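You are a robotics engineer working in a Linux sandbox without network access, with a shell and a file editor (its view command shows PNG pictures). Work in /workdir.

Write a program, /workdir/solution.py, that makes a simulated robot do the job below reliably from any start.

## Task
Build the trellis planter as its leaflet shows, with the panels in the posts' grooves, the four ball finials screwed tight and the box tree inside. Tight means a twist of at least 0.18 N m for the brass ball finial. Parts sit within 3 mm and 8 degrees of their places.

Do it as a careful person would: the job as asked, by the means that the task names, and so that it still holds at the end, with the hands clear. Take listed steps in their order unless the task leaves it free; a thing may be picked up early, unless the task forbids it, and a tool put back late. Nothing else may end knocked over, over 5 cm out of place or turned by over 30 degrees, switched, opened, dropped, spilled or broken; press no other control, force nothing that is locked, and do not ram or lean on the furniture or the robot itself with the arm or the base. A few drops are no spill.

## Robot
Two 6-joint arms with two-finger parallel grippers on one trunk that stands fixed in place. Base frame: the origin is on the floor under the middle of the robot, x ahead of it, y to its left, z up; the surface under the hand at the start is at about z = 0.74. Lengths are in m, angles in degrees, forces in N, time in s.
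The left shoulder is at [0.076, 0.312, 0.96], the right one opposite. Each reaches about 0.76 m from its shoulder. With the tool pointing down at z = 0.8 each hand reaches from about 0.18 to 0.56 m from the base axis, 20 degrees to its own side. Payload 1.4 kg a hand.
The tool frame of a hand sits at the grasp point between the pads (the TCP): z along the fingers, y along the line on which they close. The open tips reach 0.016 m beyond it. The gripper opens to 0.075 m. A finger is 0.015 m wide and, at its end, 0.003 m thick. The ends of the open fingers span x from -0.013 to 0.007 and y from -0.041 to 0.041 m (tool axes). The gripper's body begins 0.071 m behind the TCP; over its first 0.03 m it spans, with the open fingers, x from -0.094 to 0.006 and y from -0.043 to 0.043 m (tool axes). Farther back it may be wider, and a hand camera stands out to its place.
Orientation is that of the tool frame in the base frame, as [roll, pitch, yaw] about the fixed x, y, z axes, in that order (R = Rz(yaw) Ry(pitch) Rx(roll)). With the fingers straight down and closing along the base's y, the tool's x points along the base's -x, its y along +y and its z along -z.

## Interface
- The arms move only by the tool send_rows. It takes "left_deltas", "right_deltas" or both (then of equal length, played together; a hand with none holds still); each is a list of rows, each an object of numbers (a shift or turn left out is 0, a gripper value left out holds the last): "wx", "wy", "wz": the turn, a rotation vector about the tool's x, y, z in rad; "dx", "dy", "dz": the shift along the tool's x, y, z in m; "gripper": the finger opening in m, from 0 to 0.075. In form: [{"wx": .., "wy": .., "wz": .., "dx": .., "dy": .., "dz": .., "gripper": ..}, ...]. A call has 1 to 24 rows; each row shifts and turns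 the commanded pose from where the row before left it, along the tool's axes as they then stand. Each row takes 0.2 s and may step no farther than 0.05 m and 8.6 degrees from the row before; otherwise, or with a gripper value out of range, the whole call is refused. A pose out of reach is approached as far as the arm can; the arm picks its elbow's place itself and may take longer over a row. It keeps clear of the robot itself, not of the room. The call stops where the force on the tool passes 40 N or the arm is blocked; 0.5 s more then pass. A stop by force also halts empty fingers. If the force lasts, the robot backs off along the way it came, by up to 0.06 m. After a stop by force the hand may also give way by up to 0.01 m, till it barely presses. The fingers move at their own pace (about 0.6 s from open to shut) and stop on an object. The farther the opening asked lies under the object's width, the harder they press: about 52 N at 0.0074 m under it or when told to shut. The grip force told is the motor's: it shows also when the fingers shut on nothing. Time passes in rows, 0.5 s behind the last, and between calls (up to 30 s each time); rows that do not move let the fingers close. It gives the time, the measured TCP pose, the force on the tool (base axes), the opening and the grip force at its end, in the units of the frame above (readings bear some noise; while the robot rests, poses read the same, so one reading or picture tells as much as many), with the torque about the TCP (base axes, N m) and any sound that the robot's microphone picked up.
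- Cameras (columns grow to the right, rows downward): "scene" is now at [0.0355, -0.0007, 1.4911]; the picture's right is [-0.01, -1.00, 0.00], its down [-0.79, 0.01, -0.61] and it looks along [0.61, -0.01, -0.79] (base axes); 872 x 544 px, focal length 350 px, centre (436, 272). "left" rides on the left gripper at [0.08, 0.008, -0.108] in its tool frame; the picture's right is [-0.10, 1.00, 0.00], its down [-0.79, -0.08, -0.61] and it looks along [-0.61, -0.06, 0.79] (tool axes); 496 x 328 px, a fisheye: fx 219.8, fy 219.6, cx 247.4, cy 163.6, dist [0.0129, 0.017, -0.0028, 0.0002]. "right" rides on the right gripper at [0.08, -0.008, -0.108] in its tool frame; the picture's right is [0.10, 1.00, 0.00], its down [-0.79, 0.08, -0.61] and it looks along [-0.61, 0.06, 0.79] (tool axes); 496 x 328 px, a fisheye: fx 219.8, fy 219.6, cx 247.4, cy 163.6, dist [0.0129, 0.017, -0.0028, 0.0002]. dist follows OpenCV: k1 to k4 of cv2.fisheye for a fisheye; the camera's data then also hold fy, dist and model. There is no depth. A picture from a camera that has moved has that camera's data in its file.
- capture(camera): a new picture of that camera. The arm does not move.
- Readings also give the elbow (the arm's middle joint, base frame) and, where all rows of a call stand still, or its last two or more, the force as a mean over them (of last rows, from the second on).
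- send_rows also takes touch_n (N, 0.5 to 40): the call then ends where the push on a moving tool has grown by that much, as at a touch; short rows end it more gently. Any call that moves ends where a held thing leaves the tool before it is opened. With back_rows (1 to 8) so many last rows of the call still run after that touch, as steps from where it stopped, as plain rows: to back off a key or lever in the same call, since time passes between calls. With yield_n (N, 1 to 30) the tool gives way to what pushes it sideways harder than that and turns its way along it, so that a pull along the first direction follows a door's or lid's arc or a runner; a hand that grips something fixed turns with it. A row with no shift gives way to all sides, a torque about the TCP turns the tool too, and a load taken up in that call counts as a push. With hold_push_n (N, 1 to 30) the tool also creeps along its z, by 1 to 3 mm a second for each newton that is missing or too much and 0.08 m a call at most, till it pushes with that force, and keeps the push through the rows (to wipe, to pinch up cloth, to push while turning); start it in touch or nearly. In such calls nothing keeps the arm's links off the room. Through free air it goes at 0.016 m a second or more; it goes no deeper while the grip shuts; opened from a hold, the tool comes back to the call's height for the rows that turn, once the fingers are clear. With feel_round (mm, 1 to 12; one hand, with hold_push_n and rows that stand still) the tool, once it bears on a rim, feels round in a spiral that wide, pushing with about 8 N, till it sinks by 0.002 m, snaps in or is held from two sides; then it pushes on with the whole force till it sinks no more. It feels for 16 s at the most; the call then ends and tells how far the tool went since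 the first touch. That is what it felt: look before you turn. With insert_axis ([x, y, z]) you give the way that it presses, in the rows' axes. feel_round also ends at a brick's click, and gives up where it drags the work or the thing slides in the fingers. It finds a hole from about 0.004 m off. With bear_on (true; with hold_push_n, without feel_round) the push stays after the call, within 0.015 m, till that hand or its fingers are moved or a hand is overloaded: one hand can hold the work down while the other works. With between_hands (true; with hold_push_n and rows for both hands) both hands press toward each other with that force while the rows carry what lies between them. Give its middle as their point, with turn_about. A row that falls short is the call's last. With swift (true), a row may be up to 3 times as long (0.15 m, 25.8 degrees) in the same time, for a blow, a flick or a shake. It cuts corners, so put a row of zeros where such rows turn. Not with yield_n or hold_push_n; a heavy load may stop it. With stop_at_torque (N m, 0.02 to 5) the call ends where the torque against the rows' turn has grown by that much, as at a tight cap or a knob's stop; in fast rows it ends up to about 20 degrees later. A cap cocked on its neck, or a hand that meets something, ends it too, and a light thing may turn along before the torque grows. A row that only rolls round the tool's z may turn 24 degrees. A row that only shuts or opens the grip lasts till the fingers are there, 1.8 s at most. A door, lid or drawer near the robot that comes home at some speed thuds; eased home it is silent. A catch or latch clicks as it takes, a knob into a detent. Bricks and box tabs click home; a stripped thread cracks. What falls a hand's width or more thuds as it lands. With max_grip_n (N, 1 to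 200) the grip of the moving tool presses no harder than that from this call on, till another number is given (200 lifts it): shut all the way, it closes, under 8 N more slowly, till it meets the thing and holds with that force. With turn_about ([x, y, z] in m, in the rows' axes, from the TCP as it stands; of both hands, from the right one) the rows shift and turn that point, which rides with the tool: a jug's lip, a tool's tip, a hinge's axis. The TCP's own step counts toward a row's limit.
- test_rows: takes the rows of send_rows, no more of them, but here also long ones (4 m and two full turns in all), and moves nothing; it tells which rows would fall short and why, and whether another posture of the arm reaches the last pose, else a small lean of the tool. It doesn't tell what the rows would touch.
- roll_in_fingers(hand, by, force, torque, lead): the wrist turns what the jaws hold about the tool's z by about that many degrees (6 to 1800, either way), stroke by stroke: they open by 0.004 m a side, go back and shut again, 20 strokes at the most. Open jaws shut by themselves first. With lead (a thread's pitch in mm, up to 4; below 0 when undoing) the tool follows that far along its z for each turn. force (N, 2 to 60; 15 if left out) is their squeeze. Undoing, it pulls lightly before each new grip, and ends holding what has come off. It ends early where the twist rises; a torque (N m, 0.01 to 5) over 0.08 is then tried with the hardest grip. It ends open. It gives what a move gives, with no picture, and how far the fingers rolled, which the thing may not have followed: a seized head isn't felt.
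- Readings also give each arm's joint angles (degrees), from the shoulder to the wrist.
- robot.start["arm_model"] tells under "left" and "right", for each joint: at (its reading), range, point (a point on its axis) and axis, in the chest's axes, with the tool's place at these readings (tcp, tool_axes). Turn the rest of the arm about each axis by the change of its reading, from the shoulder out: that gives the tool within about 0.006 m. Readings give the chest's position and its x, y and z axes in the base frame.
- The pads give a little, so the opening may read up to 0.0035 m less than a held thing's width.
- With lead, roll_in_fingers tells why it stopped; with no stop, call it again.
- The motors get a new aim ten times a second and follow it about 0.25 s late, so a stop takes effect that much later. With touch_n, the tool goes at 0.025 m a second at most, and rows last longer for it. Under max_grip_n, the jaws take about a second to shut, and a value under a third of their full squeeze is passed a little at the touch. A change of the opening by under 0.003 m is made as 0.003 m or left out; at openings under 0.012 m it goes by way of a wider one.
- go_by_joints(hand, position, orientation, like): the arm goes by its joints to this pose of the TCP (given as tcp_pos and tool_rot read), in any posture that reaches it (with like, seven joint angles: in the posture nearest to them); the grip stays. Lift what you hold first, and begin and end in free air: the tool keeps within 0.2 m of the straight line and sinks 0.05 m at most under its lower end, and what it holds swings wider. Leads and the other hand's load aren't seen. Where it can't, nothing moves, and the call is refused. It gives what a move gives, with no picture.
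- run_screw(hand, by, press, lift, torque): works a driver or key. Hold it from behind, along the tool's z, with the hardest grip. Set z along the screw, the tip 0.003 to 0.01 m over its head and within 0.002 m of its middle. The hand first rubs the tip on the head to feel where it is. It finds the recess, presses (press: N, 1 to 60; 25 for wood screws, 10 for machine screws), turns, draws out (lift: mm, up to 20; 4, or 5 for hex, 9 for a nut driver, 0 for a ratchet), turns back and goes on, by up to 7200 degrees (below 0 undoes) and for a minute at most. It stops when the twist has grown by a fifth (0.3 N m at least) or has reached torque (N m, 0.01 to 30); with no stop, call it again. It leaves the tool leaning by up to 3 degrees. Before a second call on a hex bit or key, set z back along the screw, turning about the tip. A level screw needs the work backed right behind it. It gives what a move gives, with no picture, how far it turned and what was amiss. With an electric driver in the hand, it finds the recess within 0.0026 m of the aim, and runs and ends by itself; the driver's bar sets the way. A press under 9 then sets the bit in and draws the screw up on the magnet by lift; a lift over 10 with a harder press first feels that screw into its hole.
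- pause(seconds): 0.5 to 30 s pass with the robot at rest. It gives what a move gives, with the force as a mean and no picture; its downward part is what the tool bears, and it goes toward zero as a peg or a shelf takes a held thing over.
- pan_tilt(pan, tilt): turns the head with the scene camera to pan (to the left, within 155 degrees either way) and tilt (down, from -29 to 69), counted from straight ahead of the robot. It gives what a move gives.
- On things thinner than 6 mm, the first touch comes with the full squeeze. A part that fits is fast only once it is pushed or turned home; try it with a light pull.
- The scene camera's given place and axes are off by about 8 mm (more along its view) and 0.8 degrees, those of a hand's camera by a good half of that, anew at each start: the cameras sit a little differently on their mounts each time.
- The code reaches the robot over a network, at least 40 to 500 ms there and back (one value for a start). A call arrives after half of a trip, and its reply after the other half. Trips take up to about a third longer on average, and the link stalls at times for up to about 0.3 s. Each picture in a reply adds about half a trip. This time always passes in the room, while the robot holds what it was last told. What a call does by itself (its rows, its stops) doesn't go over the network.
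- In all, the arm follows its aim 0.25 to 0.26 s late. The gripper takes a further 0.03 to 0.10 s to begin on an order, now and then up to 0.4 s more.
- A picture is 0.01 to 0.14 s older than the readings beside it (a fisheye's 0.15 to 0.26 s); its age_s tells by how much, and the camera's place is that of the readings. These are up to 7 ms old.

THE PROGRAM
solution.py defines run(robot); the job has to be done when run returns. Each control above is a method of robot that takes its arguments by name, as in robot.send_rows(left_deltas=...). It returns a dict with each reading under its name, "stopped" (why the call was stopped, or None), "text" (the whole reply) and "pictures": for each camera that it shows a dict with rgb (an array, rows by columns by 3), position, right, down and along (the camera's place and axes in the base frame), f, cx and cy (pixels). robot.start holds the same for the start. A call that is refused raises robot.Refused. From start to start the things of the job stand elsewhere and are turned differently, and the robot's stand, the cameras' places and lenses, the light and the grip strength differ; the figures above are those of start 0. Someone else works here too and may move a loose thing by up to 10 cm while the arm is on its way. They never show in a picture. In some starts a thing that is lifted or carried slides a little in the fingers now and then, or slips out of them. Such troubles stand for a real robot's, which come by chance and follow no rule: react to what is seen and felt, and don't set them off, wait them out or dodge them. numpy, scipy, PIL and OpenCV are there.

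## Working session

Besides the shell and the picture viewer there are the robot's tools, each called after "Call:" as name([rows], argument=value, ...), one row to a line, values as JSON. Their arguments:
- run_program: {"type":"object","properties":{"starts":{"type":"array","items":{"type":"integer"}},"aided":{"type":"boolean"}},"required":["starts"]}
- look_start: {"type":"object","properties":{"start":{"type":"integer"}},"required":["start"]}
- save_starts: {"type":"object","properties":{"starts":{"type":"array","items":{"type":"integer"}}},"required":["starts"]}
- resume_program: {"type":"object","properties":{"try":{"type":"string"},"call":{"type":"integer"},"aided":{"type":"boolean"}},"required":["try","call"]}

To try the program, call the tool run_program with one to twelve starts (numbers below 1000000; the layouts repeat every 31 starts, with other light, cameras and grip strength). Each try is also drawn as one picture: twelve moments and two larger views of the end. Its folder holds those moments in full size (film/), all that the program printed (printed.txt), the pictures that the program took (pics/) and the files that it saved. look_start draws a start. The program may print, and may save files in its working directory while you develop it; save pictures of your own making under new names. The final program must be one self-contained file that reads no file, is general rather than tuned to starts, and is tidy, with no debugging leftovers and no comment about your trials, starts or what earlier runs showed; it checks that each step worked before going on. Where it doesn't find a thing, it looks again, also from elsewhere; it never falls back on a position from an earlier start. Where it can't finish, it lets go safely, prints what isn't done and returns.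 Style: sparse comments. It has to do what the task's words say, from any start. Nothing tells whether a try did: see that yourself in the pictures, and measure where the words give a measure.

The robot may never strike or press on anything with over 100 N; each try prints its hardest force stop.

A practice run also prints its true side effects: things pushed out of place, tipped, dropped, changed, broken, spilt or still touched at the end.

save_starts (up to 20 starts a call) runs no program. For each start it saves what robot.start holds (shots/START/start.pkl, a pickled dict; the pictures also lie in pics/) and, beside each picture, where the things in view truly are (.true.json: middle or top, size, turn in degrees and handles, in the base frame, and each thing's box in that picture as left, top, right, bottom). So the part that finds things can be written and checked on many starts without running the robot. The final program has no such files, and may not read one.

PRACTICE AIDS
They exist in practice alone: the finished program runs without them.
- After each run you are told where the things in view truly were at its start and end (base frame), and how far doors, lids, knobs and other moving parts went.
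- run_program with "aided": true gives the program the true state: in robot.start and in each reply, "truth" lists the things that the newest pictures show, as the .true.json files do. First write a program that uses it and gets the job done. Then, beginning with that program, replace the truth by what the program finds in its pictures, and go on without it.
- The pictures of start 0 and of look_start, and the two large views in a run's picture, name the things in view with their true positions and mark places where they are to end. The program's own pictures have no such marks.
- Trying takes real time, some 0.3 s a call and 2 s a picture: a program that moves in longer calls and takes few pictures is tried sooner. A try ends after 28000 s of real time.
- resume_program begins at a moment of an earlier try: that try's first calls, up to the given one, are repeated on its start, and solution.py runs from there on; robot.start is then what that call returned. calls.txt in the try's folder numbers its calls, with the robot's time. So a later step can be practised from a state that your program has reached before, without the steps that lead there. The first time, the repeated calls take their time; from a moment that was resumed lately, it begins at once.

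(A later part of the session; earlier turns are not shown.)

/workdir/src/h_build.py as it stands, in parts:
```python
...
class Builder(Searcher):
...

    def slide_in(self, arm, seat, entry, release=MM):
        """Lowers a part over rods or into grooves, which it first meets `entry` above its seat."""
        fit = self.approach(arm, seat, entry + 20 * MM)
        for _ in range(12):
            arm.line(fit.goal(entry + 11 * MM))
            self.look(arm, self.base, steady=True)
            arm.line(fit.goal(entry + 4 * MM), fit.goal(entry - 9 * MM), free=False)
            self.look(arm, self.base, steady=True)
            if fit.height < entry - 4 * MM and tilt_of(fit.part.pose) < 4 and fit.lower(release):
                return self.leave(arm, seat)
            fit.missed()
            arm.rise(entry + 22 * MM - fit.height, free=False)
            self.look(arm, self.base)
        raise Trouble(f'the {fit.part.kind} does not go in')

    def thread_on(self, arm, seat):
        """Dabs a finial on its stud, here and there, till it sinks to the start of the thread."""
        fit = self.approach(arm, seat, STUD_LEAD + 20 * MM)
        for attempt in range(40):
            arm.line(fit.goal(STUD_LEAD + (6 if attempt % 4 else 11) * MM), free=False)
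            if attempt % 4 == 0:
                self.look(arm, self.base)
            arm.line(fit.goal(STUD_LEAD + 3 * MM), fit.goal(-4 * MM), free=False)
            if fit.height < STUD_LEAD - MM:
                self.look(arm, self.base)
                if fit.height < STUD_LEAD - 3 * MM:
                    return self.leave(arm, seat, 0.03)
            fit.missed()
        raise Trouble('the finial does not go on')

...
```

```bash
cd /workdir; cat src/e_survey.py src/g_search.py
```

```text
# ---------------------------------------------------------------- finding things by colour

# Mean and spread of each colour against the table's wood: logs of red/green, blue/green and green.
TINTS = {'wood': ((0.0, 0.0, 0.0), (0.09, 0.12, 0.8)),
         'slate': ((-0.26, 0.38, -0.4), (0.09, 0.12, 0.4)),
         'green': ((-0.46, -0.08, -0.3), (0.16, 0.25, 1.0)),
         'white': ((-0.13, 0.22, 0.35), (0.1, 0.13, 0.4)),
         'board': ((0.14, -0.06, -0.2), (0.06, 0.12, 0.6)),
         'brass': ((0.18, -1.0, -0.3), (0.22, 0.35, 0.9)),
         'clay': ((0.42, -0.15, -0.7), (0.16, 0.22, 0.8))}


def table_grid(xs, ys, step):
    xs, ys = np.arange(*xs, step), np.arange(*ys, step)
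    return np.stack(np.meshgrid(xs, ys, [TABLE], indexing='ij'), -1).reshape(-1, 3)


class Overview(View):
    """A picture of the table, sorted into colours."""

    def __init__(self, picture, camera):
        super().__init__(picture, camera)
        image = cv2.GaussianBlur(self.rgb, (0, 0), 0.8) + 4
        table = self.pixels(table_grid((0.22, 0.7), (-0.45, 0.45), 0.01))
        shown = self.look_up(image, table[self.look_up(self.usable, table) > 0])
        brightness = shown.sum(1)
        wood = np.median(shown[brightness >= 0.5 * np.percentile(brightness, 75)], axis=0)
        red, green, blue = np.moveaxis(np.log(image / wood), 2, 0)
        colour = np.stack([red - green, blue - green, green], -1)
        self.tints = {name: np.exp(-0.5 * (((colour - mean) / spread) ** 2).sum(2)) * self.usable
                      for name, (mean, spread) in TINTS.items()}

    def near_edge(self):
        """The x at which the table begins in front of the robot."""
        grid = table_grid((0.1, 0.4), (-0.1, 0.1), 0.002)
        wood = self.look_up(self.tints['wood'], self.pixels(grid))
        xs = np.unique(grid[:, 0])
        return xs[np.cumsum(wood.reshape(len(xs), -1).mean(1) - 0.3).argmin()]

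    def without(self, things):
        """Fades the colours of things that are known to be there."""
        for thing in things:
            outline = cv2.convexHull(self.pixels(thing.skin).round().astype(np.int32))
            mask = cv2.dilate(cv2.fillConvexPoly(np.zeros_like(self.usable), outline, 1), np.ones((5, 5), np.uint8)) > 0
            for tint in {paint[0] for paint in thing.shape.paints}:
                self.tints[tint][mask] *= 0.25
        return self

    def places(self, bodies, attitudes, grid, count):
        """The best (score, pose) pairs for the first body, with the others fixed to it."""
        paints = [(tint, apply(inv(bodies[0].pose) @ body.pose, spots), weight)
                  for body in bodies for tint, spots, weight in body.shape.paints]
        scores = np.zeros((len(attitudes), len(grid)))
        for score, attitude in zip(scores, attitudes):
            for tint, spots, weight in paints:
                pixels = self.pixels(grid[:, None] + apply(attitude, spots))
                score += weight * self.look_up(self.tints[tint], pixels).mean(1)
        best, found = scores.max(0) / sum(max(weight, 0) for _, _, weight in paints), []
        for _ in range(count):
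            i = best.argmax()
            found.append((best[i], shift(*grid[i]) @ attitudes[scores[:, i].argmax()]))
            best[np.linalg.norm(grid - grid[i], axis=1) < 0.03] = -np.inf
        return found


# ---------------------------------------------------------------- finding parts, also fallen ones

HEAD_POSES = ((0, 62), (12, 55), (-12, 55))
SEARCH_AREA, FARTHEST_MOVE = ((0.2, 0.76), (-0.58, 0.58)), 0.16
ANYWHERE = doubt((100, 100, 0.3), (0.1, 0.1, 3.5))
RESTING, LEANING = doubt((4, 4, 2), (2, 2, 7)), doubt((6, 6, 8), (14, 14, 8))
CLEAR_SIGHT = unit([-0.27, 0, 1])
UPRIGHT = doubt((2, 2, 0.5), (0.3, 0.3, 3))
CENTRES = {'post': POST_LENGTH / 2, 'panel': PANEL_HEIGHT / 2, 'rim': 5 * MM, 'finial': BALL_HEIGHT, 'tree': 60 * MM}
GRIP_HEIGHTS = {'post': (18 * MM, 43 * MM, 68 * MM), 'finial': (BALL_HEIGHT,), 'tree': (CROWN_HEIGHT,)}
LYING = {'post': shift(z=12 * MM) @ turn('y', 90) @ shift(z=-CENTRES['post']),
         'panel': shift(z=3 * MM) @ turn('x', 90) @ shift(z=-CENTRES['panel']),
         'finial': shift(z=13.5 * MM) @ turn('y', 86) @ shift(z=-CENTRES['finial']),
         'tree': shift(z=36 * MM) @ turn('y', 82) @ shift(z=-CENTRES['tree'])}
END_FOR_END = {'post': standing(0, 0, POST_LENGTH, 90) @ turn('x', 180),
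               'panel': shift(z=PANEL_HEIGHT) @ turn('x', 180), 'rim': shift(z=10 * MM) @ turn('x', 180)}


def attitudes(kind):
    """The ways in which a part can rest on a flat top."""
    upright = {'post': 90, 'panel': 0, 'rim': 90}.get(kind, 1)
    lying = {'post': 180, 'panel': 180, 'rim': 0}.get(kind, 360)
    return ([turn('z', yaw) for yaw in range(0, upright, 15)]
            + [turn('z', yaw) @ LYING[kind] for yaw in range(0, lying, 15)])


def centre_of(part, pose=None):
    return apply(part.pose if pose is None else pose, CENTRES[part.kind] * UP)


def ranked(guesses):
    return sorted(guesses, key=lambda guess: guess[0] @ (-1, 0.35))


def in_place(offset):
    return np.hypot(*offset[:2]) < 2.7 * MM and abs(offset[2]) < 4 * MM


def fallen(part):
    return tilt_of(part.pose) > (55 if part.kind in ('panel', 'rim') else 30)


class Searcher(Cell):

    def overview(self, pan, tilt):
        self.clear_way()
        self.robot.pan_tilt(pan=pan, tilt=tilt)
        picture = self.robot.capture(camera='scene')['pictures']['scene']
        self.neck.local = camera_pose(picture)
        return Overview(picture, self.eye)

    def put(self, view, root, pose, spread):
        root.local, root.pivot = pose, np.eye(4)
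        self.estimate.forget(root, spread)
        self.estimate.pin(view, root, 2.0)

    def locate(self, view, root):
        """Searches the table for a thing by its colours, and confirms it by its edges."""
        span = {'rack': 360, 'tree': 2}.get(root.kind, 90)
        ways = [standing(0, 0, REST_TOP * (root is self.rim), yaw_of(root.pose) + yaw) for yaw in range(-span // 2, span // 2, 6)]
        group, before, grid = self.group(root), self.estimate.state(), table_grid(*SEARCH_AREA, 0.008)
        if root.sure:
            grid = grid[np.linalg.norm(grid - root.at, axis=1) < FARTHEST_MOVE]
        best, found = 0.5, None
        for score, pose in view.places(group, ways, grid, 4):
            self.put(view, root, pose, ANYWHERE)
            share = self.estimate.find(view, group, self.things, best) if score > 0.25 and best < 0.8 else 0.0
            if share > best:
                best, found = share, self.estimate.state()
            self.estimate.restore(before)
        self.estimate.restore(found or before)
        return found is not None

    def locate_balls(self, view, balls):
        """Shares the brass balls that a picture shows out among the finials. Returns those that got one."""
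        others = [thing for thing in self.things if thing not in balls]
        places = view.places(balls[:1], [np.eye(4)], table_grid(*SEARCH_AREA, 0.003), 12)
        places = [pose for score, pose in places if score > 0.35 and not any(
            thing.shape.hides(apply(inv(thing.pose), self.eye.at), apply(inv(thing.pose) @ pose, [BALL_HEIGHT * UP]))
            for thing in others)][:len(balls)]
        gaps = [[np.linalg.norm(ball.at - pose[:3, 3]) for pose in places] for ball in balls]
        pairs = [(i, j) for i, j in zip(*linear_sum_assignment(np.sqrt(gaps))) if gaps[i][j] < FARTHEST_MOVE or not balls[i].sure]
        for i, j in pairs:
            self.put(view, balls[i], places[j], doubt((100, 100, 0.2), 0))
        return [balls[i] for i, _ in pairs]

    def survey(self):
        """Finds whatever stands loose on the table, looking again from other sides if need be."""
        roots = [self.base] + [self.rack] * (len(self.group(self.rack)) > 1)
        missing = roots + [thing for thing in (self.rim, self.tree) if not thing.parent and not thing.stray]
        balls = [finial for finial in self.finials if not finial.parent]
        for pan, tilt in HEAD_POSES:
            view = self.overview(pan, tilt)
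            found = [thing for thing in missing if self.locate(view, thing)]
            missing = [thing for thing in missing if thing not in found]
            seen = self.locate_balls(view, balls) if balls else []
            balls = balls if len(seen) < len(balls) else []
            for thing in found + seen:
                thing.sure = True
            if not missing and not balls:
                break
        for thing in self.things:
            thing.sure &= bool(thing.parent) or not thing.stray
        if self.table_edge is None:
            self.table_edge = view.near_edge()
        if self.rim.sure and not self.rim.parent and not self.rest.sure:
            self.rest.local, self.rest.sure = levelled(self.rim.pose), True
        for root in roots:
            if not root.sure:
                raise Trouble(f'the {root.kind} is not to be found')

    def on_ground(self, grid):
        """Puts points down on the table, or on the flat things that cover it there."""
        grid = np.atleast_2d(grid) * [1, 1, 0] + TABLE * UP
        for thing, top in ((self.rack, RACK_TOP), (self.rest, REST_TOP), (self.rack, SLAB_TOP), (self.base, SLAB_TOP)):
            points = apply(inv(thing.pose), grid) * [1, 1, 0] + (top - 3 * MM) * UP
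            grid[thing.shape.hides(100 * UP, points), 2] = TABLE + top
        return grid

    def others(self, part):
        return [thing for thing in self.things if thing.sure and thing is not part]

    def peer(self, part, spot, swing):
        """Takes a close picture of a spot, with the hand turned aside by about `swing`."""
        height, options = part.shape.skin[:, 2].max() + 0.035, []
        for arm, aside, lift, lean in itertools.product(self.arms.values(), (0, -45, 45), (0, 0.05, 0.1, 0.15), (0, 20, 35)):
            tool = pointing(bearing(arm.side, spot) + aside, lean)
            eye, sight = apply(tool, arm.camera.local[:3, 3]), apply(tool, CLEAR_SIGHT)
            pose = shift(*spot - eye + sight * (height + lift + eye[2]) / sight[2]) @ tool
            cost = 150 * lift + abs(aside - swing) / 3 + abs(lean - (35 if part.kind == 'finial' else 15)) / 4
            options.append((cost + self.strain(arm, [pose], FULL_OPENING, [part]), (arm, pose)))
        arm, pose = self.cheapest(options)
        self.clear_way(arm)
        self.fly(arm, pose, FULL_OPENING)
        arm.line(pose)
        view = self.picture(arm, Overview)
        for root in (self.base, self.rack):
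            if self.in_view(arm, view, root):
                self.estimate.loosen(root, ON_TABLE[0][0])
                self.estimate.find(view, self.group(root), self.screens(arm), 0.5)
        return arm, view

    def lay(self, part, pose, spread):
        part.local, part.pivot = pose, inv(pose) @ shift(*centre_of(part, pose))
        self.estimate.forget(part, spread)

    def suppose(self, arm, view, part, pose, spread, tally=(0.0, 0.0)):
        """Fits a part to the picture from a guess, changing nothing. Returns (edges confirmed, expected) and the pose."""
        before = self.estimate.state()
        self.lay(part, pose, spread)
        self.estimate.find(view, [part], self.screens(arm), 0.0)
        edges = Edges(view, part, self.screens(arm)).measure(1.4)
        result = np.add(tally, (edges.hits(), edges.extent() + 2)), part.pose
        self.estimate.restore(before)
        return result

    def possible(self, part, pose):
        """Whether a part could be there without being inside something else."""
        skin = apply(pose, part.shape.skin)
        depths = [thing.shape.distance(apply(inv(thing.pose), skin)) for thing in self.others(part)]
        return min(skin[:, 2].min() - TABLE, *depths) > -6 * MM

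    def guess(self, arm, view, part, spot):
        """The likeliest poses of a part near a spot, from one close picture."""
        def fitted(poses, spread):
            guesses = (self.suppose(arm, view, part, pose, spread) for pose in poses)
            return ranked(guess for guess in guesses if self.possible(part, guess[1]))

        grid = self.on_ground(table_grid(*(spot[:2, None] + [-0.08, 0.08]), 0.004))
        view.without(self.others(part))
        places = [view.places([part], [attitude], grid[grid[:, 2] == z], 1)[0]
                  for attitude in attitudes(part.kind) for z in np.unique(grid[:, 2])]
        places = sorted(places, key=lambda place: -place[0])[:26]
        poses = [pose for score, pose in places if score > max(0.3, 0.6 * places[0][0])]
        guesses = fitted(poses, RESTING)
        guesses += fitted([pose for _, pose in guesses[:3]] + poses[:3], LEANING)
        guesses += [self.suppose(arm, view, part, home.pose, UPRIGHT) for home in part.homes
                    if np.linalg.norm((home.at - spot)[:2]) < 0.1]
        guesses = ranked(guesses)
        return guesses[:4] + [guess for guess in guesses[4:] if tilt_of(guess[1]) < 7][:1]

    def inspect(self, part, spot):
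        """Looks at a spot from three sides. Returns whether the part is there."""
        arm, view = self.peer(part, spot, 0)
        guesses = self.guess(arm, view, part, spot)
        if not guesses or np.divide(*guesses[0][0]) < 0.4:
            return False
        if part.kind == 'post':
            guesses = [self.suppose(arm, view, part, guesses[0][1] @ turn('z', 90 * k), UPRIGHT) for k in range(4)]
        for swing in (45, -45):
            arm, view = self.peer(part, self.on_ground(centre_of(part, guesses[0][1]))[0], swing)
            guesses = ranked(self.suppose(arm, view, part, pose, doubt(3, 3), tally) for tally, pose in guesses)
        tally, pose = guesses[0]
        if np.divide(*tally) < 0.42:
            return False
        self.lay(part, pose, doubt(3, 3))
        self.estimate.find(view, [part], self.screens(arm), 0.0)
        self.interpret(part)
        return True

    def interpret(self, part):
        """Decides whether a part that was found again sits in one of its homes, stands or lies."""
        pose, part.sure = part.pose, True
        if part.kind in END_FOR_END and pose[2, 2] < -0.1:
            pose = pose @ END_FOR_END[part.kind]
        self.lay(part, pose, doubt(2, 2))
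        if tilt_of(pose) > 7:
            return
        for home in part.homes:
            if home.parent and in_place(centre_of(part) - centre_of(part, home.pose)):
                part.parent, part.local, part.pivot = home.parent, home.local, np.eye(4)
                self.estimate.forget(part, SEATED)
                return
        foot = self.on_ground(centre_of(part))[0]
        if abs(foot[2] - pose[2, 3]) < 6 * MM:
            self.lay(part, standing(*foot, yaw_of(pose)), UPRIGHT)

    def seek(self, part):
        """Finds a part that is not where it should be: where its colour shows, else where it was, else anywhere."""
        view = self.overview(*HEAD_POSES[self.failures % len(HEAD_POSES)]).without(self.others(part))
        places = view.places([part], attitudes(part.kind), self.on_ground(table_grid(*SEARCH_AREA, 0.006)), 6)
        places.sort(key=lambda place: min(np.linalg.norm(place[1][:3, 3] - part.at), 0.5) - place[0])
        spots = [centre_of(part, pose) for score, pose in places if score > 0.45][:3]
        spots += [part.at] + [home.at for home in part.homes]
        spots += sorted(table_grid((0.28, 0.65), (-0.42, 0.43), 0.14), key=lambda spot: np.linalg.norm(spot - part.at))[:6]
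        for spot in self.on_ground(spots):
            with suppress(OutOfReach):
                if self.inspect(part, spot):
                    return
        raise Trouble(f'the {part.kind} is not to be found')

    # -------- standing parts up

    def free_spots(self, part):
        grid = table_grid((0.3, 0.56), (-0.36, 0.37), 0.04)
        points = np.vstack([thing.skin for thing in self.things if thing is not part])
        room = np.linalg.norm(grid[:, None, :2] - points[:, :2], axis=2).min(1) - np.abs(part.shape.skin[:, :2]).max()
        return distinct(grid[np.argsort(-room)][:max((room > 0.05).sum(), 4)], 1.0, 0.07, 10)

    def landings(self, arm, part, hold, spots):
        """Costs and poses for setting a part down: upright, or else lying handier for the next try."""
        ways = [np.eye(4)] + [END_FOR_END['post']] * (part.kind == 'post')
        ways += [LYING[part.kind] @ turn('z', 90 * k) for k in range(4) if part.kind in GRIP_HEIGHTS]
        ways = [way for way in ways if (way @ hold)[2, 2] < -0.5 and abs((way @ hold)[2, 1]) < 0.3]
        for way, spot, yaw in itertools.product(ways, spots, range(0, 360, 20)):
            pose = standing(*spot, yaw) @ way
            if arm.margin(pose @ hold) > 4:
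                cost = self.strain(arm, [pose @ hold], OPENINGS[part.kind], [part]) + self.strain(arm, [raised(pose @ hold, 0.06)])
                if abs(way[2, 2]) < 0.5 and cost < UNFIT:
                    again = shift(*apply(pose, GRIP_HEIGHTS[part.kind][-1] * UP)) @ pointing(yaw + 180, 42)
                    cost += 100 + max(20 - arm.margin(again), 0)
                yield cost, pose

    def set_down(self, arm):
        part = arm.held
        self.look(arm)
        pose = self.cheapest(self.landings(arm, part, inv(arm.palm.local @ part.local), self.free_spots(part)))
        self.fly(arm, pose @ inv(arm.palm.local @ part.local))
        for height in (0.04, 0.012):
            arm.line(raised(pose, height) @ inv(arm.palm.local @ part.local))
            self.look(arm)
        arm.line(raised(pose, -3 * MM) @ inv(arm.palm.local @ part.local), free=False, speed=0.01)
        part.sure, part.stray, part.homes = False, True, []
        self.let_go(arm, None, pose, doubt(3, 3))
        arm.rise(0.05)

    def stand_up(self, part):
        """Takes a lying part at such a slant that the wrist can turn it upright."""
        if part.kind not in GRIP_HEIGHTS:
            raise Trouble(f'the {part.kind} lies flat, too wide for the fingers')
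        spots, options = self.free_spots(part), []
        level = max((turn('z', 90 * k) @ turn('y', -tilt_of(part.pose)) for k in range(4)), key=lambda T: (part.pose @ T)[2, 2])
        skews = (0,) if part.kind == 'post' else (0, -20, 20, -45, 45, -65, 65)
        for arm, height, half, skew, lean in itertools.product(
                self.arms.values(), GRIP_HEIGHTS[part.kind], (0, 180), skews, (-35, -28, 0, 20, 35, 42, 50)):
            hold = shift(z=height) @ level @ pointing(half + skew, lean) @ shift(3 * MM, 0, -6 * MM)
            cost = self.strain(arm, [raised(part.pose @ hold, h) for h in (0, 0.03, 0.06)], OPENINGS[part.kind], [part])
            options.append((cost + abs(skew) / 2, arm, hold))
        options = [(cost + min((toll for toll, _ in self.landings(arm, part, hold, spots)), default=UNFIT), (arm, hold))
                   for cost, arm, hold in options if cost < UNFIT]
        arm, hold = self.cheapest(options)
        self.take(arm, part, hold, partial(self.set_down, arm))
```

```bash
cd /workdir; cat dev/hooks.py dev/make.py dev/dry.py dev/show.py dev/dv2.py dev/common.py dev/ed.py dev/x_drop.py
```

```text
import traceback
_G={'truth':{},'troubles':[]}
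import builtins as _b, sys as _sys
_log=open('log.txt','w',buffering=1)
def log(*a): _b.print(*a,file=_log)
class _Stop(Exception): pass
class _Rec:
    def __init__(s,robot):
        s._r=robot;s.start=robot.start;s.Refused=robot.Refused;s.n=0
    def __getattr__(s,name):
        f=getattr(s._r,name)
        def call(**k):
            try: r=f(**k)
            except s.Refused as e: log('   !! REFUSED',name,e);raise
            s.n+=1
            ex=[l for l in r.get('text','').split('\n') if l and not l.startswith(('time:','stops so far','left_','right_','chest','head pan','left joints allow','right joints allow'))]
            if name!='capture' and (ex or r.get('stopped')): log('   !!',s.n,name,r.get('stopped'),ex)
            if name=='capture': _G['pic']=s.n
            if r.get('truth') is not None: _G['truth']=r['truth']
            if 'right_force' in r: _G['last']=r
            return r
        return call
def truth_of(thing,base=None):
    if not _G['truth']: return ''
    kind=thing.kind
    h={'post':.043,'panel':.0425,'rim':.005,'finial':.0165,'tree':.0975,'base':.0665}[kind]
    c=apply(thing.pose,[0,0,h]);T=[t for t in _G['truth'] if kind in t['name']]
    if not T: return ''
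    t=min(T,key=lambda t:np.linalg.norm(t['centre']-c))
    b=[t for t in _G['truth'] if t['name']=='slate base']
    if base is None or not b: return 'mine %s TRUE %s yaw %s tilt %s'%(c.round(3),t['centre'],t['yaw'],t['tilt'])
    B=standing(*b[0]['centre'][:2],TABLE+h,b[0]['yaw'])
    return 'TRUE %s yaw %.0f tilt %s'%(np.round(apply(inv(B),t['centre'])*1000,1),wrap(t['yaw']-b[0]['yaw'],90),t['tilt'])
def _dump(job,view,bodies,screens,kinds,a):
    pickle.dump(dict(after=dumps((job,view.camera,bodies,screens)),png=cv2.imencode('.png',view.rgb.astype(np.uint8))[1],focal=view.focal,centre=view.centre,dist=view.dist,truth=_G['truth'],kinds=kinds,a=a),open('look%03d.pkl'%_G['k'],'wb'))
_find=Estimate.find
def _find2(self,view,bodies,screens,least):
    if _G.get('quiet'): return _find(self,view,bodies,screens,least)
    job=_G['job'];_G['k']=_G.get('k',0)+1
    before=[inv(view.camera.pose)@b.pose for b in bodies[:1]];t0=_time.process_time()
    a=_find(self,view,bodies,screens,least)
    kinds='+'.join(sorted({getattr(b,'kind','finger') for b in bodies}))
    d=step_between(before[0]@bodies[0].pivot,inv(view.camera.pose)@bodies[0].pose@bodies[0].pivot)
    log('   look %d call %d %s %.2f moved %s %s (%.1fs)'%(_G['k'],job.robot.n,kinds,a,np.round(d[:3]*1000,1),np.round(np.degrees(d[3:]),1),_time.process_time()-t0))
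    if a>=least or _G.get('k0')!=job.robot.n: _dump(job,view,bodies,screens,kinds,a)
    _G['k0']=job.robot.n
    return a
Estimate.find=_find2
def _wrap(cls,name,before=None,after=None):
    f=getattr(cls,name)
    def g(self,*a,**k):
        if before: before(self,*a,**k)
        r=f(self,*a,**k)
        if after: after(self,r,*a,**k)
        return r
    g.__name__=name;setattr(cls,name,g)
def _note(tag,fit):
    fresh=_G.get('pic')==_G['job'].robot.n
    log(tag,np.round(fit.aside[:2]*1000,1),np.round(fit.offset*1000,1),'tilt %.1f'%tilt_of(fit.part.pose),truth_of(fit.part,fit.base) if fresh else '')
_wrap(Fitting,'__init__',after=lambda s,r,*a:_G.update(fit=s))
_wrap(Fitting,'missed',before=lambda s:_note('missed',s))
_wrap(Fitting,'lower',after=lambda s,r,h:_note('down',s))
_wrap(Cell,'look',after=lambda s,r,arm,*a,**k:_G.get('fit') and _G['fit'].part is arm.held and _note('seen',_G['fit']))
_wrap(Cell,'take',before=lambda s,arm,part,hold,errand,grasp=None:log('way',arm.side,part.kind,brief(part.pose),'tool',brief(part.pose@(hold if grasp is None else grasp))),after=lambda s,r,arm,*a:log('gap',arm.gap))
_wrap(Cell,'attach',before=lambda *a:_G.update(fit=None))
_wrap(Builder,'leave',before=lambda s,arm,*a:_G.update(left=arm.held),after=lambda s,r,arm,seat,*a:log('seated',_G['left'].kind,brief(inv(seat)@_G['left'].local),truth_of(_G['left'],s.base)))
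_wrap(Builder,'pull',before=lambda s,arm,hold,legs,drift:log('pull',arm.side,brief(hold),len(legs),drift,brief(s.base.pose)))
_wrap(Arm,'roll',after=lambda s,r,*a:log('rolled',r,truth_of(_G['job'].focus,_G['job'].base)))
_wrap(Arm,'settle',after=lambda s,r,goal:log('settled',s.side,np.round(step_between(s.pose,goal)[:3]*1000,1),'q',s.joints.round()))
_wrap(Searcher,'suppose',before=lambda *a:_G.update(quiet=1),after=lambda s,r,arm,view,part,pose,*a:(_G.update(quiet=0),log('      guess',brief(pose),'->',brief(r[1]),r[0].round(1),'%.2f merit %.1f'%(np.divide(*r[0]),r[0]@(1,-.35)))))
def _peered(s,r,part,spot,swing):
    _G['k']+=1;log('peer',_G['k'],r[0].side,spot.round(3),brief(r[0].pose));_dump(s,r[1],[part],s.screens(r[0]),'peer',0)
_wrap(Searcher,'peer',after=_peered)
_wrap(Searcher,'interpret',after=lambda s,r,part:log('FOUND',part.kind,part.parent and part.parent.kind,brief(part.pose),'tilt %.0f'%tilt_of(part.pose),truth_of(part)))
_cheapest=Cell.cheapest
def _cheapest2(self,options):
    options=list(options);log('cost %.0f of %d'%(min([o[0] for o in options],default=-1),sum(o[0]<UNFIT for o in options)));return _cheapest(self,options)
Cell.cheapest=_cheapest2
_follow=Arm.follow
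_moves=[]
def _follow2(self,path,**k):
    start=self.joints;sag,fr=self.sag.copy(),self.friction.copy()
    try: return _follow(self,path,**k)
    finally: _moves.append(dict(side=self.side,start=start,path=np.array(path),end=self.joints,sag=sag,friction=fr,k=k,n=_G['job'].robot.n,held=self.held and self.held.kind,force=np.r_[_G['last'][self.side+'_force'],_G['last'][self.side+'_moment']]))
Arm.follow=_follow2
_next=Builder.next_step
def _next2(job):
    step=_next(job)
    if not step: log('== end call',job.robot.n);return
    name=getattr(step,'func',step).__name__;done=len(job.group(job.base))+len(job.tight)-1
    _G['name']='%s/%d'%(name,done)
    log('==',_G['name'],'call',job.robot.n,'t %.0f'%_G.get('last',{}).get('time',0),'real %.0f'%(_time.time()-_G['t0']))
    open('state_%04d.bin'%job.robot.n,'wb').write(dumps((job,job.robot.n)))
    if STOP in(_G['name'],name) or _G.get('stop') and _G['stop'](job,name): raise _Stop
    def logged():
        try: step()
        except Exception as e:
            _G['troubles'].append(_G['name']+': '+str(e));log('TROUBLE',_G['name'],e,'call',job.robot.n);traceback.print_exc(file=_log,limit=-4)
            log('gaps',[a.gap for a in job.arms.values()],'q',[a.joints.round() for a in job.arms.values()],'truth',[(t['name'][-8:],t['centre'],t['yaw'],t['tilt']) for t in _G['truth']])
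            raise
    return logged
Builder.next_step=_next2
import warnings;warnings.simplefilter('ignore')
def scenario(job): pass
def run(robot):
    np.set_printoptions(suppress=True,linewidth=200,precision=3)
    rec=_Rec(robot);_G['t0']=_time.time()
    if RESUME: job,rec.n=loads(base64.b64decode(RESUME),rec);_G['k']=500
    else: job=Builder(rec)
    _G['job']=job
    try: scenario(job);job.build()
    except _Stop: pass
    except Exception: traceback.print_exc(file=_log);_b.print(traceback.format_exc()[-300:])
    for a in job.arms.values(): log(a.side,'errors',a.errors.local,'friction',a.friction,'sag',a.sag)
    T=_G['troubles'];_b.print('reached',_G.get('name'),'troubles',T[:6],len(T),'cpu %.0f'%_time.process_time())
    pickle.dump(_moves,open('moves.pkl','wb'))
"""make.py [stop] [state file] [extra file] : dev build; make.py final : clean build"""
import sys,glob,base64
src=''.join(open(f).read() for f in sorted(glob.glob('/workdir/src/*.py')))
if sys.argv[1:2]==['final']: open('/workdir/solution.py','w').write(src);sys.exit()
a=sys.argv[1:]+['']*4
res=base64.b64encode(open(a[1],'rb').read()).decode() if a[1] else ''
src+=open('/workdir/dev/common.py').read()+'\nSTOP=%r\nRESUME=%r\n'%(a[0],res)+open('/workdir/dev/hooks.py').read()
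if a[2]: src+=open(a[2]).read()
open('/workdir/solution.py','w').write(src);compile(src,'s','exec')
"""Kinematic dry run of the plans on all layouts."""
from dv2 import *
import time,traceback,contextlib
G=load('abcdefgh');globals().update(G)
class Ref(Exception): pass
class Fake:
    Refused=Ref
    def __init__(s,st):
        s.start=pickle.load(open(f'/workdir/shots/{st}/start.pkl','rb'));s.T={k:read_pose(s.start,k) for k in SIGN};s.gap={k:.075 for k in SIGN};s.n=0
    def reply(s):
        r=dict(stopped=None,text='');s.n+=1
        for k in SIGN:
            r[k+'_tcp_pos']=s.T[k][:3,3];r[k+'_tool_rot']=Rotation.from_matrix(s.T[k][:3,:3]).as_euler('xyz',degrees=True);r[k+'_finger_gap']=s.gap[k]
        return r
    def go_by_joints(s,hand,position,orientation):
        s.T[hand]=pose_of(Rotation.from_euler('xyz',orientation,degrees=True).as_matrix(),position);return s.reply()
    def roll_in_fingers(s,**k):
        r=s.reply();r['fingers rolled']=k['by'];r['text']='rose to the torque';return r
    def send_rows(s,**k):
        for side in SIGN:
            for row in k.get(side+'_deltas',[]):
                s.T[side]=s.T[side]@step_pose(np.array([row.get(x,0) for x in ROW_KEYS]))
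                if 'gripper' in row: s.gap[side]=row['gripper'] or s.width
        return s.reply()
def setup(st):
    R=Fake(st);job=Builder(R);th=truth(st)
    P=lambda t,z=TABLE,dy=0:standing(*t['centre'][:2],z,t['yaw']+dy)
    job.base.local=P(th['slate base'][0]);p=th['trellis panel'];job.rack.local=P(dict(centre=np.mean([t['centre'] for t in p],0),yaw=p[0]['yaw']),dy=90)@shift(y=-.13)
    job.rest.local=P(th['square top rim'][0]);job.rim.local=raised(job.rest.local,.017);job.tree.local=P(th['potted box tree'][0])
    for f,t in zip(job.finials,th['brass ball finial']): f.local=P(t)
    for k in MASSES: MASSES[k]=1e-9
    for t in job.things: t.sure=True
    job.table_edge=.19
    job.picture=lambda arm:None;job.track=lambda *a:None;job.survey=job.clear_way;job.in_view=lambda *a:False
    job.leave=lambda arm,seat,lift=.045,*a:(job.let_go(arm,job.base,seat),arm.rise(lift))
    rf=job.reach_for
    def reach(arm,thing,*a,**k): R.width=WIDTHS.get(thing.kind,.008);job.target=thing;rf(arm,thing,*a,**k)
    job.reach_for=reach;job.target=None
    return R,job
def dry(st,verbose=False):
    R,job=setup(st);worst={};costs=[];name=''
    fo=Arm.follow
    def follow(self,path,**k):
        for q in list(path)[::2]:
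            T=forward(self.side,q);m=self.margin(T)
            r=job.room(self,T,self.gap,[job.target,job.rest]+([job.base] if 'base' in name else []))*1000
            if self.held:
                pts=apply(T@inv(self.pose),self.held.skin)
                if k.get('free',True) and np.linalg.norm(path[-1]-path[0])>25:
                    r=min([r]+[1000*t.shape.distance(apply(inv(t.pose),pts)) for t in job.things if t is not self.held and t.kind not in('rack','rest')])
            w=worst.setdefault(name,[99,99,999]);w[0]=min(w[0],m);w[1]=min(w[1],r);w[2]=min(w[2],q[2])
        return fo(self,path,**k)
    Arm.follow=follow
    ch=job.cheapest
    def cheap(o): o=list(o);costs.append((name,min([x[0] for x in o],default=-1)));return ch(o)
    job.cheapest=cheap;out='';job.clear_way()
    for i in range(60):
        step=job.next_step()
        if not step: break
        name=getattr(step,'func',step).__name__.replace('fetch_','')+str(len(job.group(job.base))+len(job.tight)-1)
        try: step()
        except Trouble as e:
            out+=' FAIL %s: %s'%(name,e)
            if verbose: traceback.print_exc()
            break
    else: out+=' ENDLESS'
    Arm.follow=fo
    print(st,'calls',R.n,'base',np.round(job.base.at[:2],3),'pulls',sum('base' in c[0] for c in costs),'|',' '.join('%.0f'%c[1] for c in costs if 'base' not in c[0]),'|',' '.join('%s m%.0f r%.0f q%.0f'%(k,*w) for k,w in worst.items() if w[0]<2 or w[1]<4 or w[2]<33),out,flush=True)
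if __name__=='__main__':
    sts=[int(x) for x in sys.argv[1:]] or range(31)
    for st in sts: dry(st,len(sts)==1)
"""show.py run k1 k2 ... [-s scale] [-b x0,y0,x1,y1] [-c cols] [-r refit] [-n no overlay]"""
from dv2 import *
import argparse
globals().update(load('abcdefgh'))
def get(run,k,which='after'):
    d=pickle.load(open(glob.glob(f'/workdir/runs/{run}*')[0]+'/look%03d.pkl'%k,'rb'))
    job,cam,bodies,screens=loads(d[which])
    pic=dict(rgb=cv2.imdecode(d['png'],1),f=d['focal'][0],fy=d['focal'][1],cx=d['centre'][0]+.5,cy=d['centre'][1]+.5,dist=d['dist'])
    return job,View(pic,cam),bodies,screens,d
if __name__=='__main__':
    p=argparse.ArgumentParser();p.add_argument('run');p.add_argument('k',nargs='+',type=int);p.add_argument('-s',type=float,default=1.5);p.add_argument('-b');p.add_argument('-c',type=int,default=2);p.add_argument('-r',action='store_true');p.add_argument('-n',action='store_true');p.add_argument('-p',action='store_true')
    a=p.parse_args();ims=[]
    for k in a.k:
        job,v,bodies,screens,d=get(a.run,k,'after')
        if a.r: print(k,job.estimate.find(v,bodies,screens),d['a'])
        im=overlay(v,[] if a.n else bodies,screens,a.s)
        if a.b:
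            b=[int(float(x)*a.s) for x in a.b.split(',')];im=im[b[1]:b[3],b[0]:b[2]].copy()
        cv2.putText(im,'%d %.2f'%(k,d['a']),(4,16),0,.55,(0,255,255),1,cv2.LINE_AA);ims.append(im)
    mosaic(ims,min(a.c,len(ims)),'/workdir/v/a.png')
import glob,pickle,json,sys,os,gzip,io
import cv2,numpy as np
def load(names,dev=True):
    g={'__name__':'sol'}
    for f in sorted(glob.glob('/workdir/src/*.py')):
        if os.path.basename(f)[0] in names: exec(compile(open(f).read(),f,'exec'),g)
    if dev: exec(compile(open('/workdir/dev/common.py').read(),'common','exec'),g)
    g.pop('__name__')
    return g
def mosaic(ims, cols, out=None):
    h=max(i.shape[0] for i in ims); w=max(i.shape[1] for i in ims)
    rows=(len(ims)+cols-1)//cols
    M=np.zeros((rows*h,cols*w,3),np.uint8)
    for k,i in enumerate(ims):
        M[(k//cols)*h:(k//cols)*h+i.shape[0],(k%cols)*w:(k%cols)*w+i.shape[1]]=i
    if out: cv2.imwrite(out,M)
    return M
def truth(st):
    th={}
    for t in json.load(open(f'/workdir/shots/{st}/pics/000_scene.true.json'))['things']: th.setdefault(t['name'],[]).append(t)
    return th
np.set_printoptions(suppress=True,linewidth=190,precision=2)

# ================= dev only
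import pickle, gzip, io, base64, time as _time
def _shapes():
    return {id(s):k for k,s in SHAPES.items()}
class _P(pickle.Pickler):
    def persistent_id(self,o):
        if isinstance(o,type) and globals().get(o.__name__) is o and o.__name__[0]!='_' and o.__name__ not in('Rotation','ConvexHull'): return ('c',o.__name__)
        if type(o).__name__=='_Rec': return ('r','')
        if type(o).__name__=='Shape' and id(o) in _shapes(): return ('s',_shapes()[id(o)])
class _U(pickle.Unpickler):
    robot=None
    def persistent_load(self,p):
        return globals()[p[1]] if p[0]=='c' else SHAPES[p[1]] if p[0]=='s' else self.robot
def dumps(o):
    b=io.BytesIO();_P(b,4).dump(o);return gzip.compress(b.getvalue(),1)
def loads(b,robot=None):
    u=_U(io.BytesIO(gzip.decompress(b)));u.robot=robot;return u.load()
def overlay(view,bodies,screens,s=2):
    im=cv2.resize((255*(np.clip(view.rgb,0,255)/255)**.75).astype(np.uint8)[...,::-1],None,fx=s,fy=s,interpolation=cv2.INTER_CUBIC)
    for b in bodies:
        e=Edges(view,b,screens).measure(1.4)
        if not len(e.uv): continue
        for p,k in zip(e.uv,(np.abs(e.misses())<1)&(e.strength>.3)):
            cv2.circle(im,tuple(np.int32((p+.5)*s*16-8).tolist()),10 if s<3 else 16,(255,255,0) if k else (255,0,255),-1,cv2.LINE_AA,4)
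    return im
def brief(T):
    r=Rotation.from_matrix(T[:3,:3]).as_euler('xyz',degrees=True)
    return '[%.1f %.1f %.1f | %.1f %.1f %.1f]'%(*(T[:3,3]*1000),*r)
def sub(f,a,b):
    f='/workdir/'+f
    s=open(f).read();assert a in s,(f,a);open(f,'w').write(s.replace(a,b))

def scenario(job):
    h=int(round(job.robot.start['left_tcp_pos'][0]*1e4))+int(round(job.robot.start['right_tcp_pos'][1]*1e4))
    kind=KINDS[h%len(KINDS)];share=(0.0,0.3,0.6,1.0)[h//7%4];log('SCENARIO',kind,share);_b.print(kind,share)
    loose=job.loose;job.loose=lambda k:loose(k) if k==kind else []
    Builder.__getstate__=lambda s:{k:v for k,v in s.__dict__.items() if k!='loose'}
    job.tight=list(job.finials)
    ap=Builder.approach
    def drop(self,arm,seat,height):
        if _G.get('dropped'): raise _Stop
        _G['dropped']=arm.held;_G['t_drop']=_G['last']['time']
        fit=Fitting(arm,self.base,seat);g=fit.goal(height)
        g=between(arm.pose,g,share);self.fly(arm,g);arm.grip(0.075);arm.grip(0)
        arm.line(arm.pose)
    Builder.approach=drop
    def stop(job,name):
        p=_G.get('dropped')
        return p and (_G['last']['time']-_G['t_drop']>300 or name.startswith('fetch') and p.sure and not fallen(p))
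    _G['stop']=stop
    ns=Builder.next_step
    def ns2(job):
        p=_G.get('dropped')
        if p and p.sure and fallen(p) and not job.shaken and not any(a.held for a in job.arms.values()): job.failures|=1
        return ns(job)
    Builder.next_step=ns2
KINDS=['post','finial','post','finial','tree','panel']
```

```bash
cd /workdir; for d in runs/029_*; do echo -n "$d: "; awk '/^== /{if(n)printf "%s:%d ",n,m; n=""; m=0; if($2~/slide_in|thread_on/){n=$2}} /^missed/{m++} END{print ""}' $d/log.txt | sed 's/slide_in/s/g;s/thread_on/t/g'; done; ls runs | tail -40 | tr '\n' ' '; df -h /workdir | tail -1
```

```text
runs/029_start56: s/0:0 s/1:0 s/2:1 s/3:0 s/4:2 s/5:0 s/6:0 s/7:0 s/8:0 t/9:2 t/10:0 t/11:3 t/12:2 
runs/029_start57: s/0:0 s/1:0 s/2:0 s/3:0 s/4:0 s/5:0 s/6:0 s/7:0 s/8:0 t/9:0 t/10:1 t/11:1 t/12:0 
runs/029_start58: s/0:0 s/1:0 s/2:0 s/3:0 s/4:0 s/5:1 s/6:0 s/7:0 s/8:0 t/9:4 t/10:0 t/11:3 t/12:0 
runs/029_start59: s/0:0 s/1:0 s/2:2 s/3:0 s/4:1 s/5:0 s/6:0 s/7:0 s/8:0 t/9:0 t/10:0 t/11:2 t/12:0 
runs/029_start60: s/0:0 s/1:0 s/2:0 s/3:0 s/4:0 s/5:0 s/6:0 s/7:0 s/8:0 t/9:0 t/10:0 t/11:3 t/12:1 
runs/029_start61: s/0:1 s/1:0 s/2:0 s/3:0 s/4:0 s/5:0 s/6:0 s/7:0 s/8:0 t/9:1 t/10:0 t/11:0 t/11:0 t/12:0 t/14:2 
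runs/029_start62: s/0:1 s/1:0 s/2:0 s/3:0 s/4:1 s/5:0 s/6:0 s/7:0 s/8:0 t/9:4 t/10:3 t/11:0 t/12:0 
runs/029_start63: s/0:1 s/1:0 s/2:0 s/3:1 s/4:1 s/5:0 s/6:0 s/7:1 s/7:0 s/7:0 s/7:0 s/7:0 s/7:0 s/7:0 s/7:0 s/7:0 s/7:0 s/7:0 s/7:0 
runs/029_start64: s/0:0 s/1:0 s/2:0 s/3:0 s/4:0 s/5:0 s/6:0 s/7:0 s/8:0 t/9:0 t/10:6 t/11:1 t/12:0 
runs/029_start65: s/0:0 s/1:0 s/2:1 s/3:0 s/4:0 s/5:12 s/5:12 s/5:12 s/5:0 s/5:0 s/5:0 s/5:0 s/5:0 s/5:0 s/5:0 s/5:0 s/5:0 
runs/029_start66: s/0:0 s/1:0 s/2:1 s/3:0 s/4:1 s/5:1 s/6:0 s/7:1 s/8:0 t/9:3 t/10:0 t/11:0 t/11:0 t/12:1 
runs/029_start67: s/0:0 s/1:0 s/2:4 s/3:0 s/4:0 s/5:1 s/6:0 s/7:0 s/8:0 t/9:0 t/10:0 t/11:3 t/12:0 
024_start43 025_start41 026_start44 026_start45 026_start46 026_start47 026_start48 026_start49 026_start50 026_start51 026_start52 026_start53 026_start54 026_start55 027_start45 027_start51 028_start44 028_start45 028_start46 028_start47 028_start48 028_start49 028_start50 028_start51 028_start52 028_start53 028_start54 028_start55 029_start56 029_start57 029_start58 029_start59 029_start60 029_start61 029_start62 029_start63 029_start64 029_start65 029_start66 029_start67 /dev/vda        252G  8.9G   73G  11% /
```

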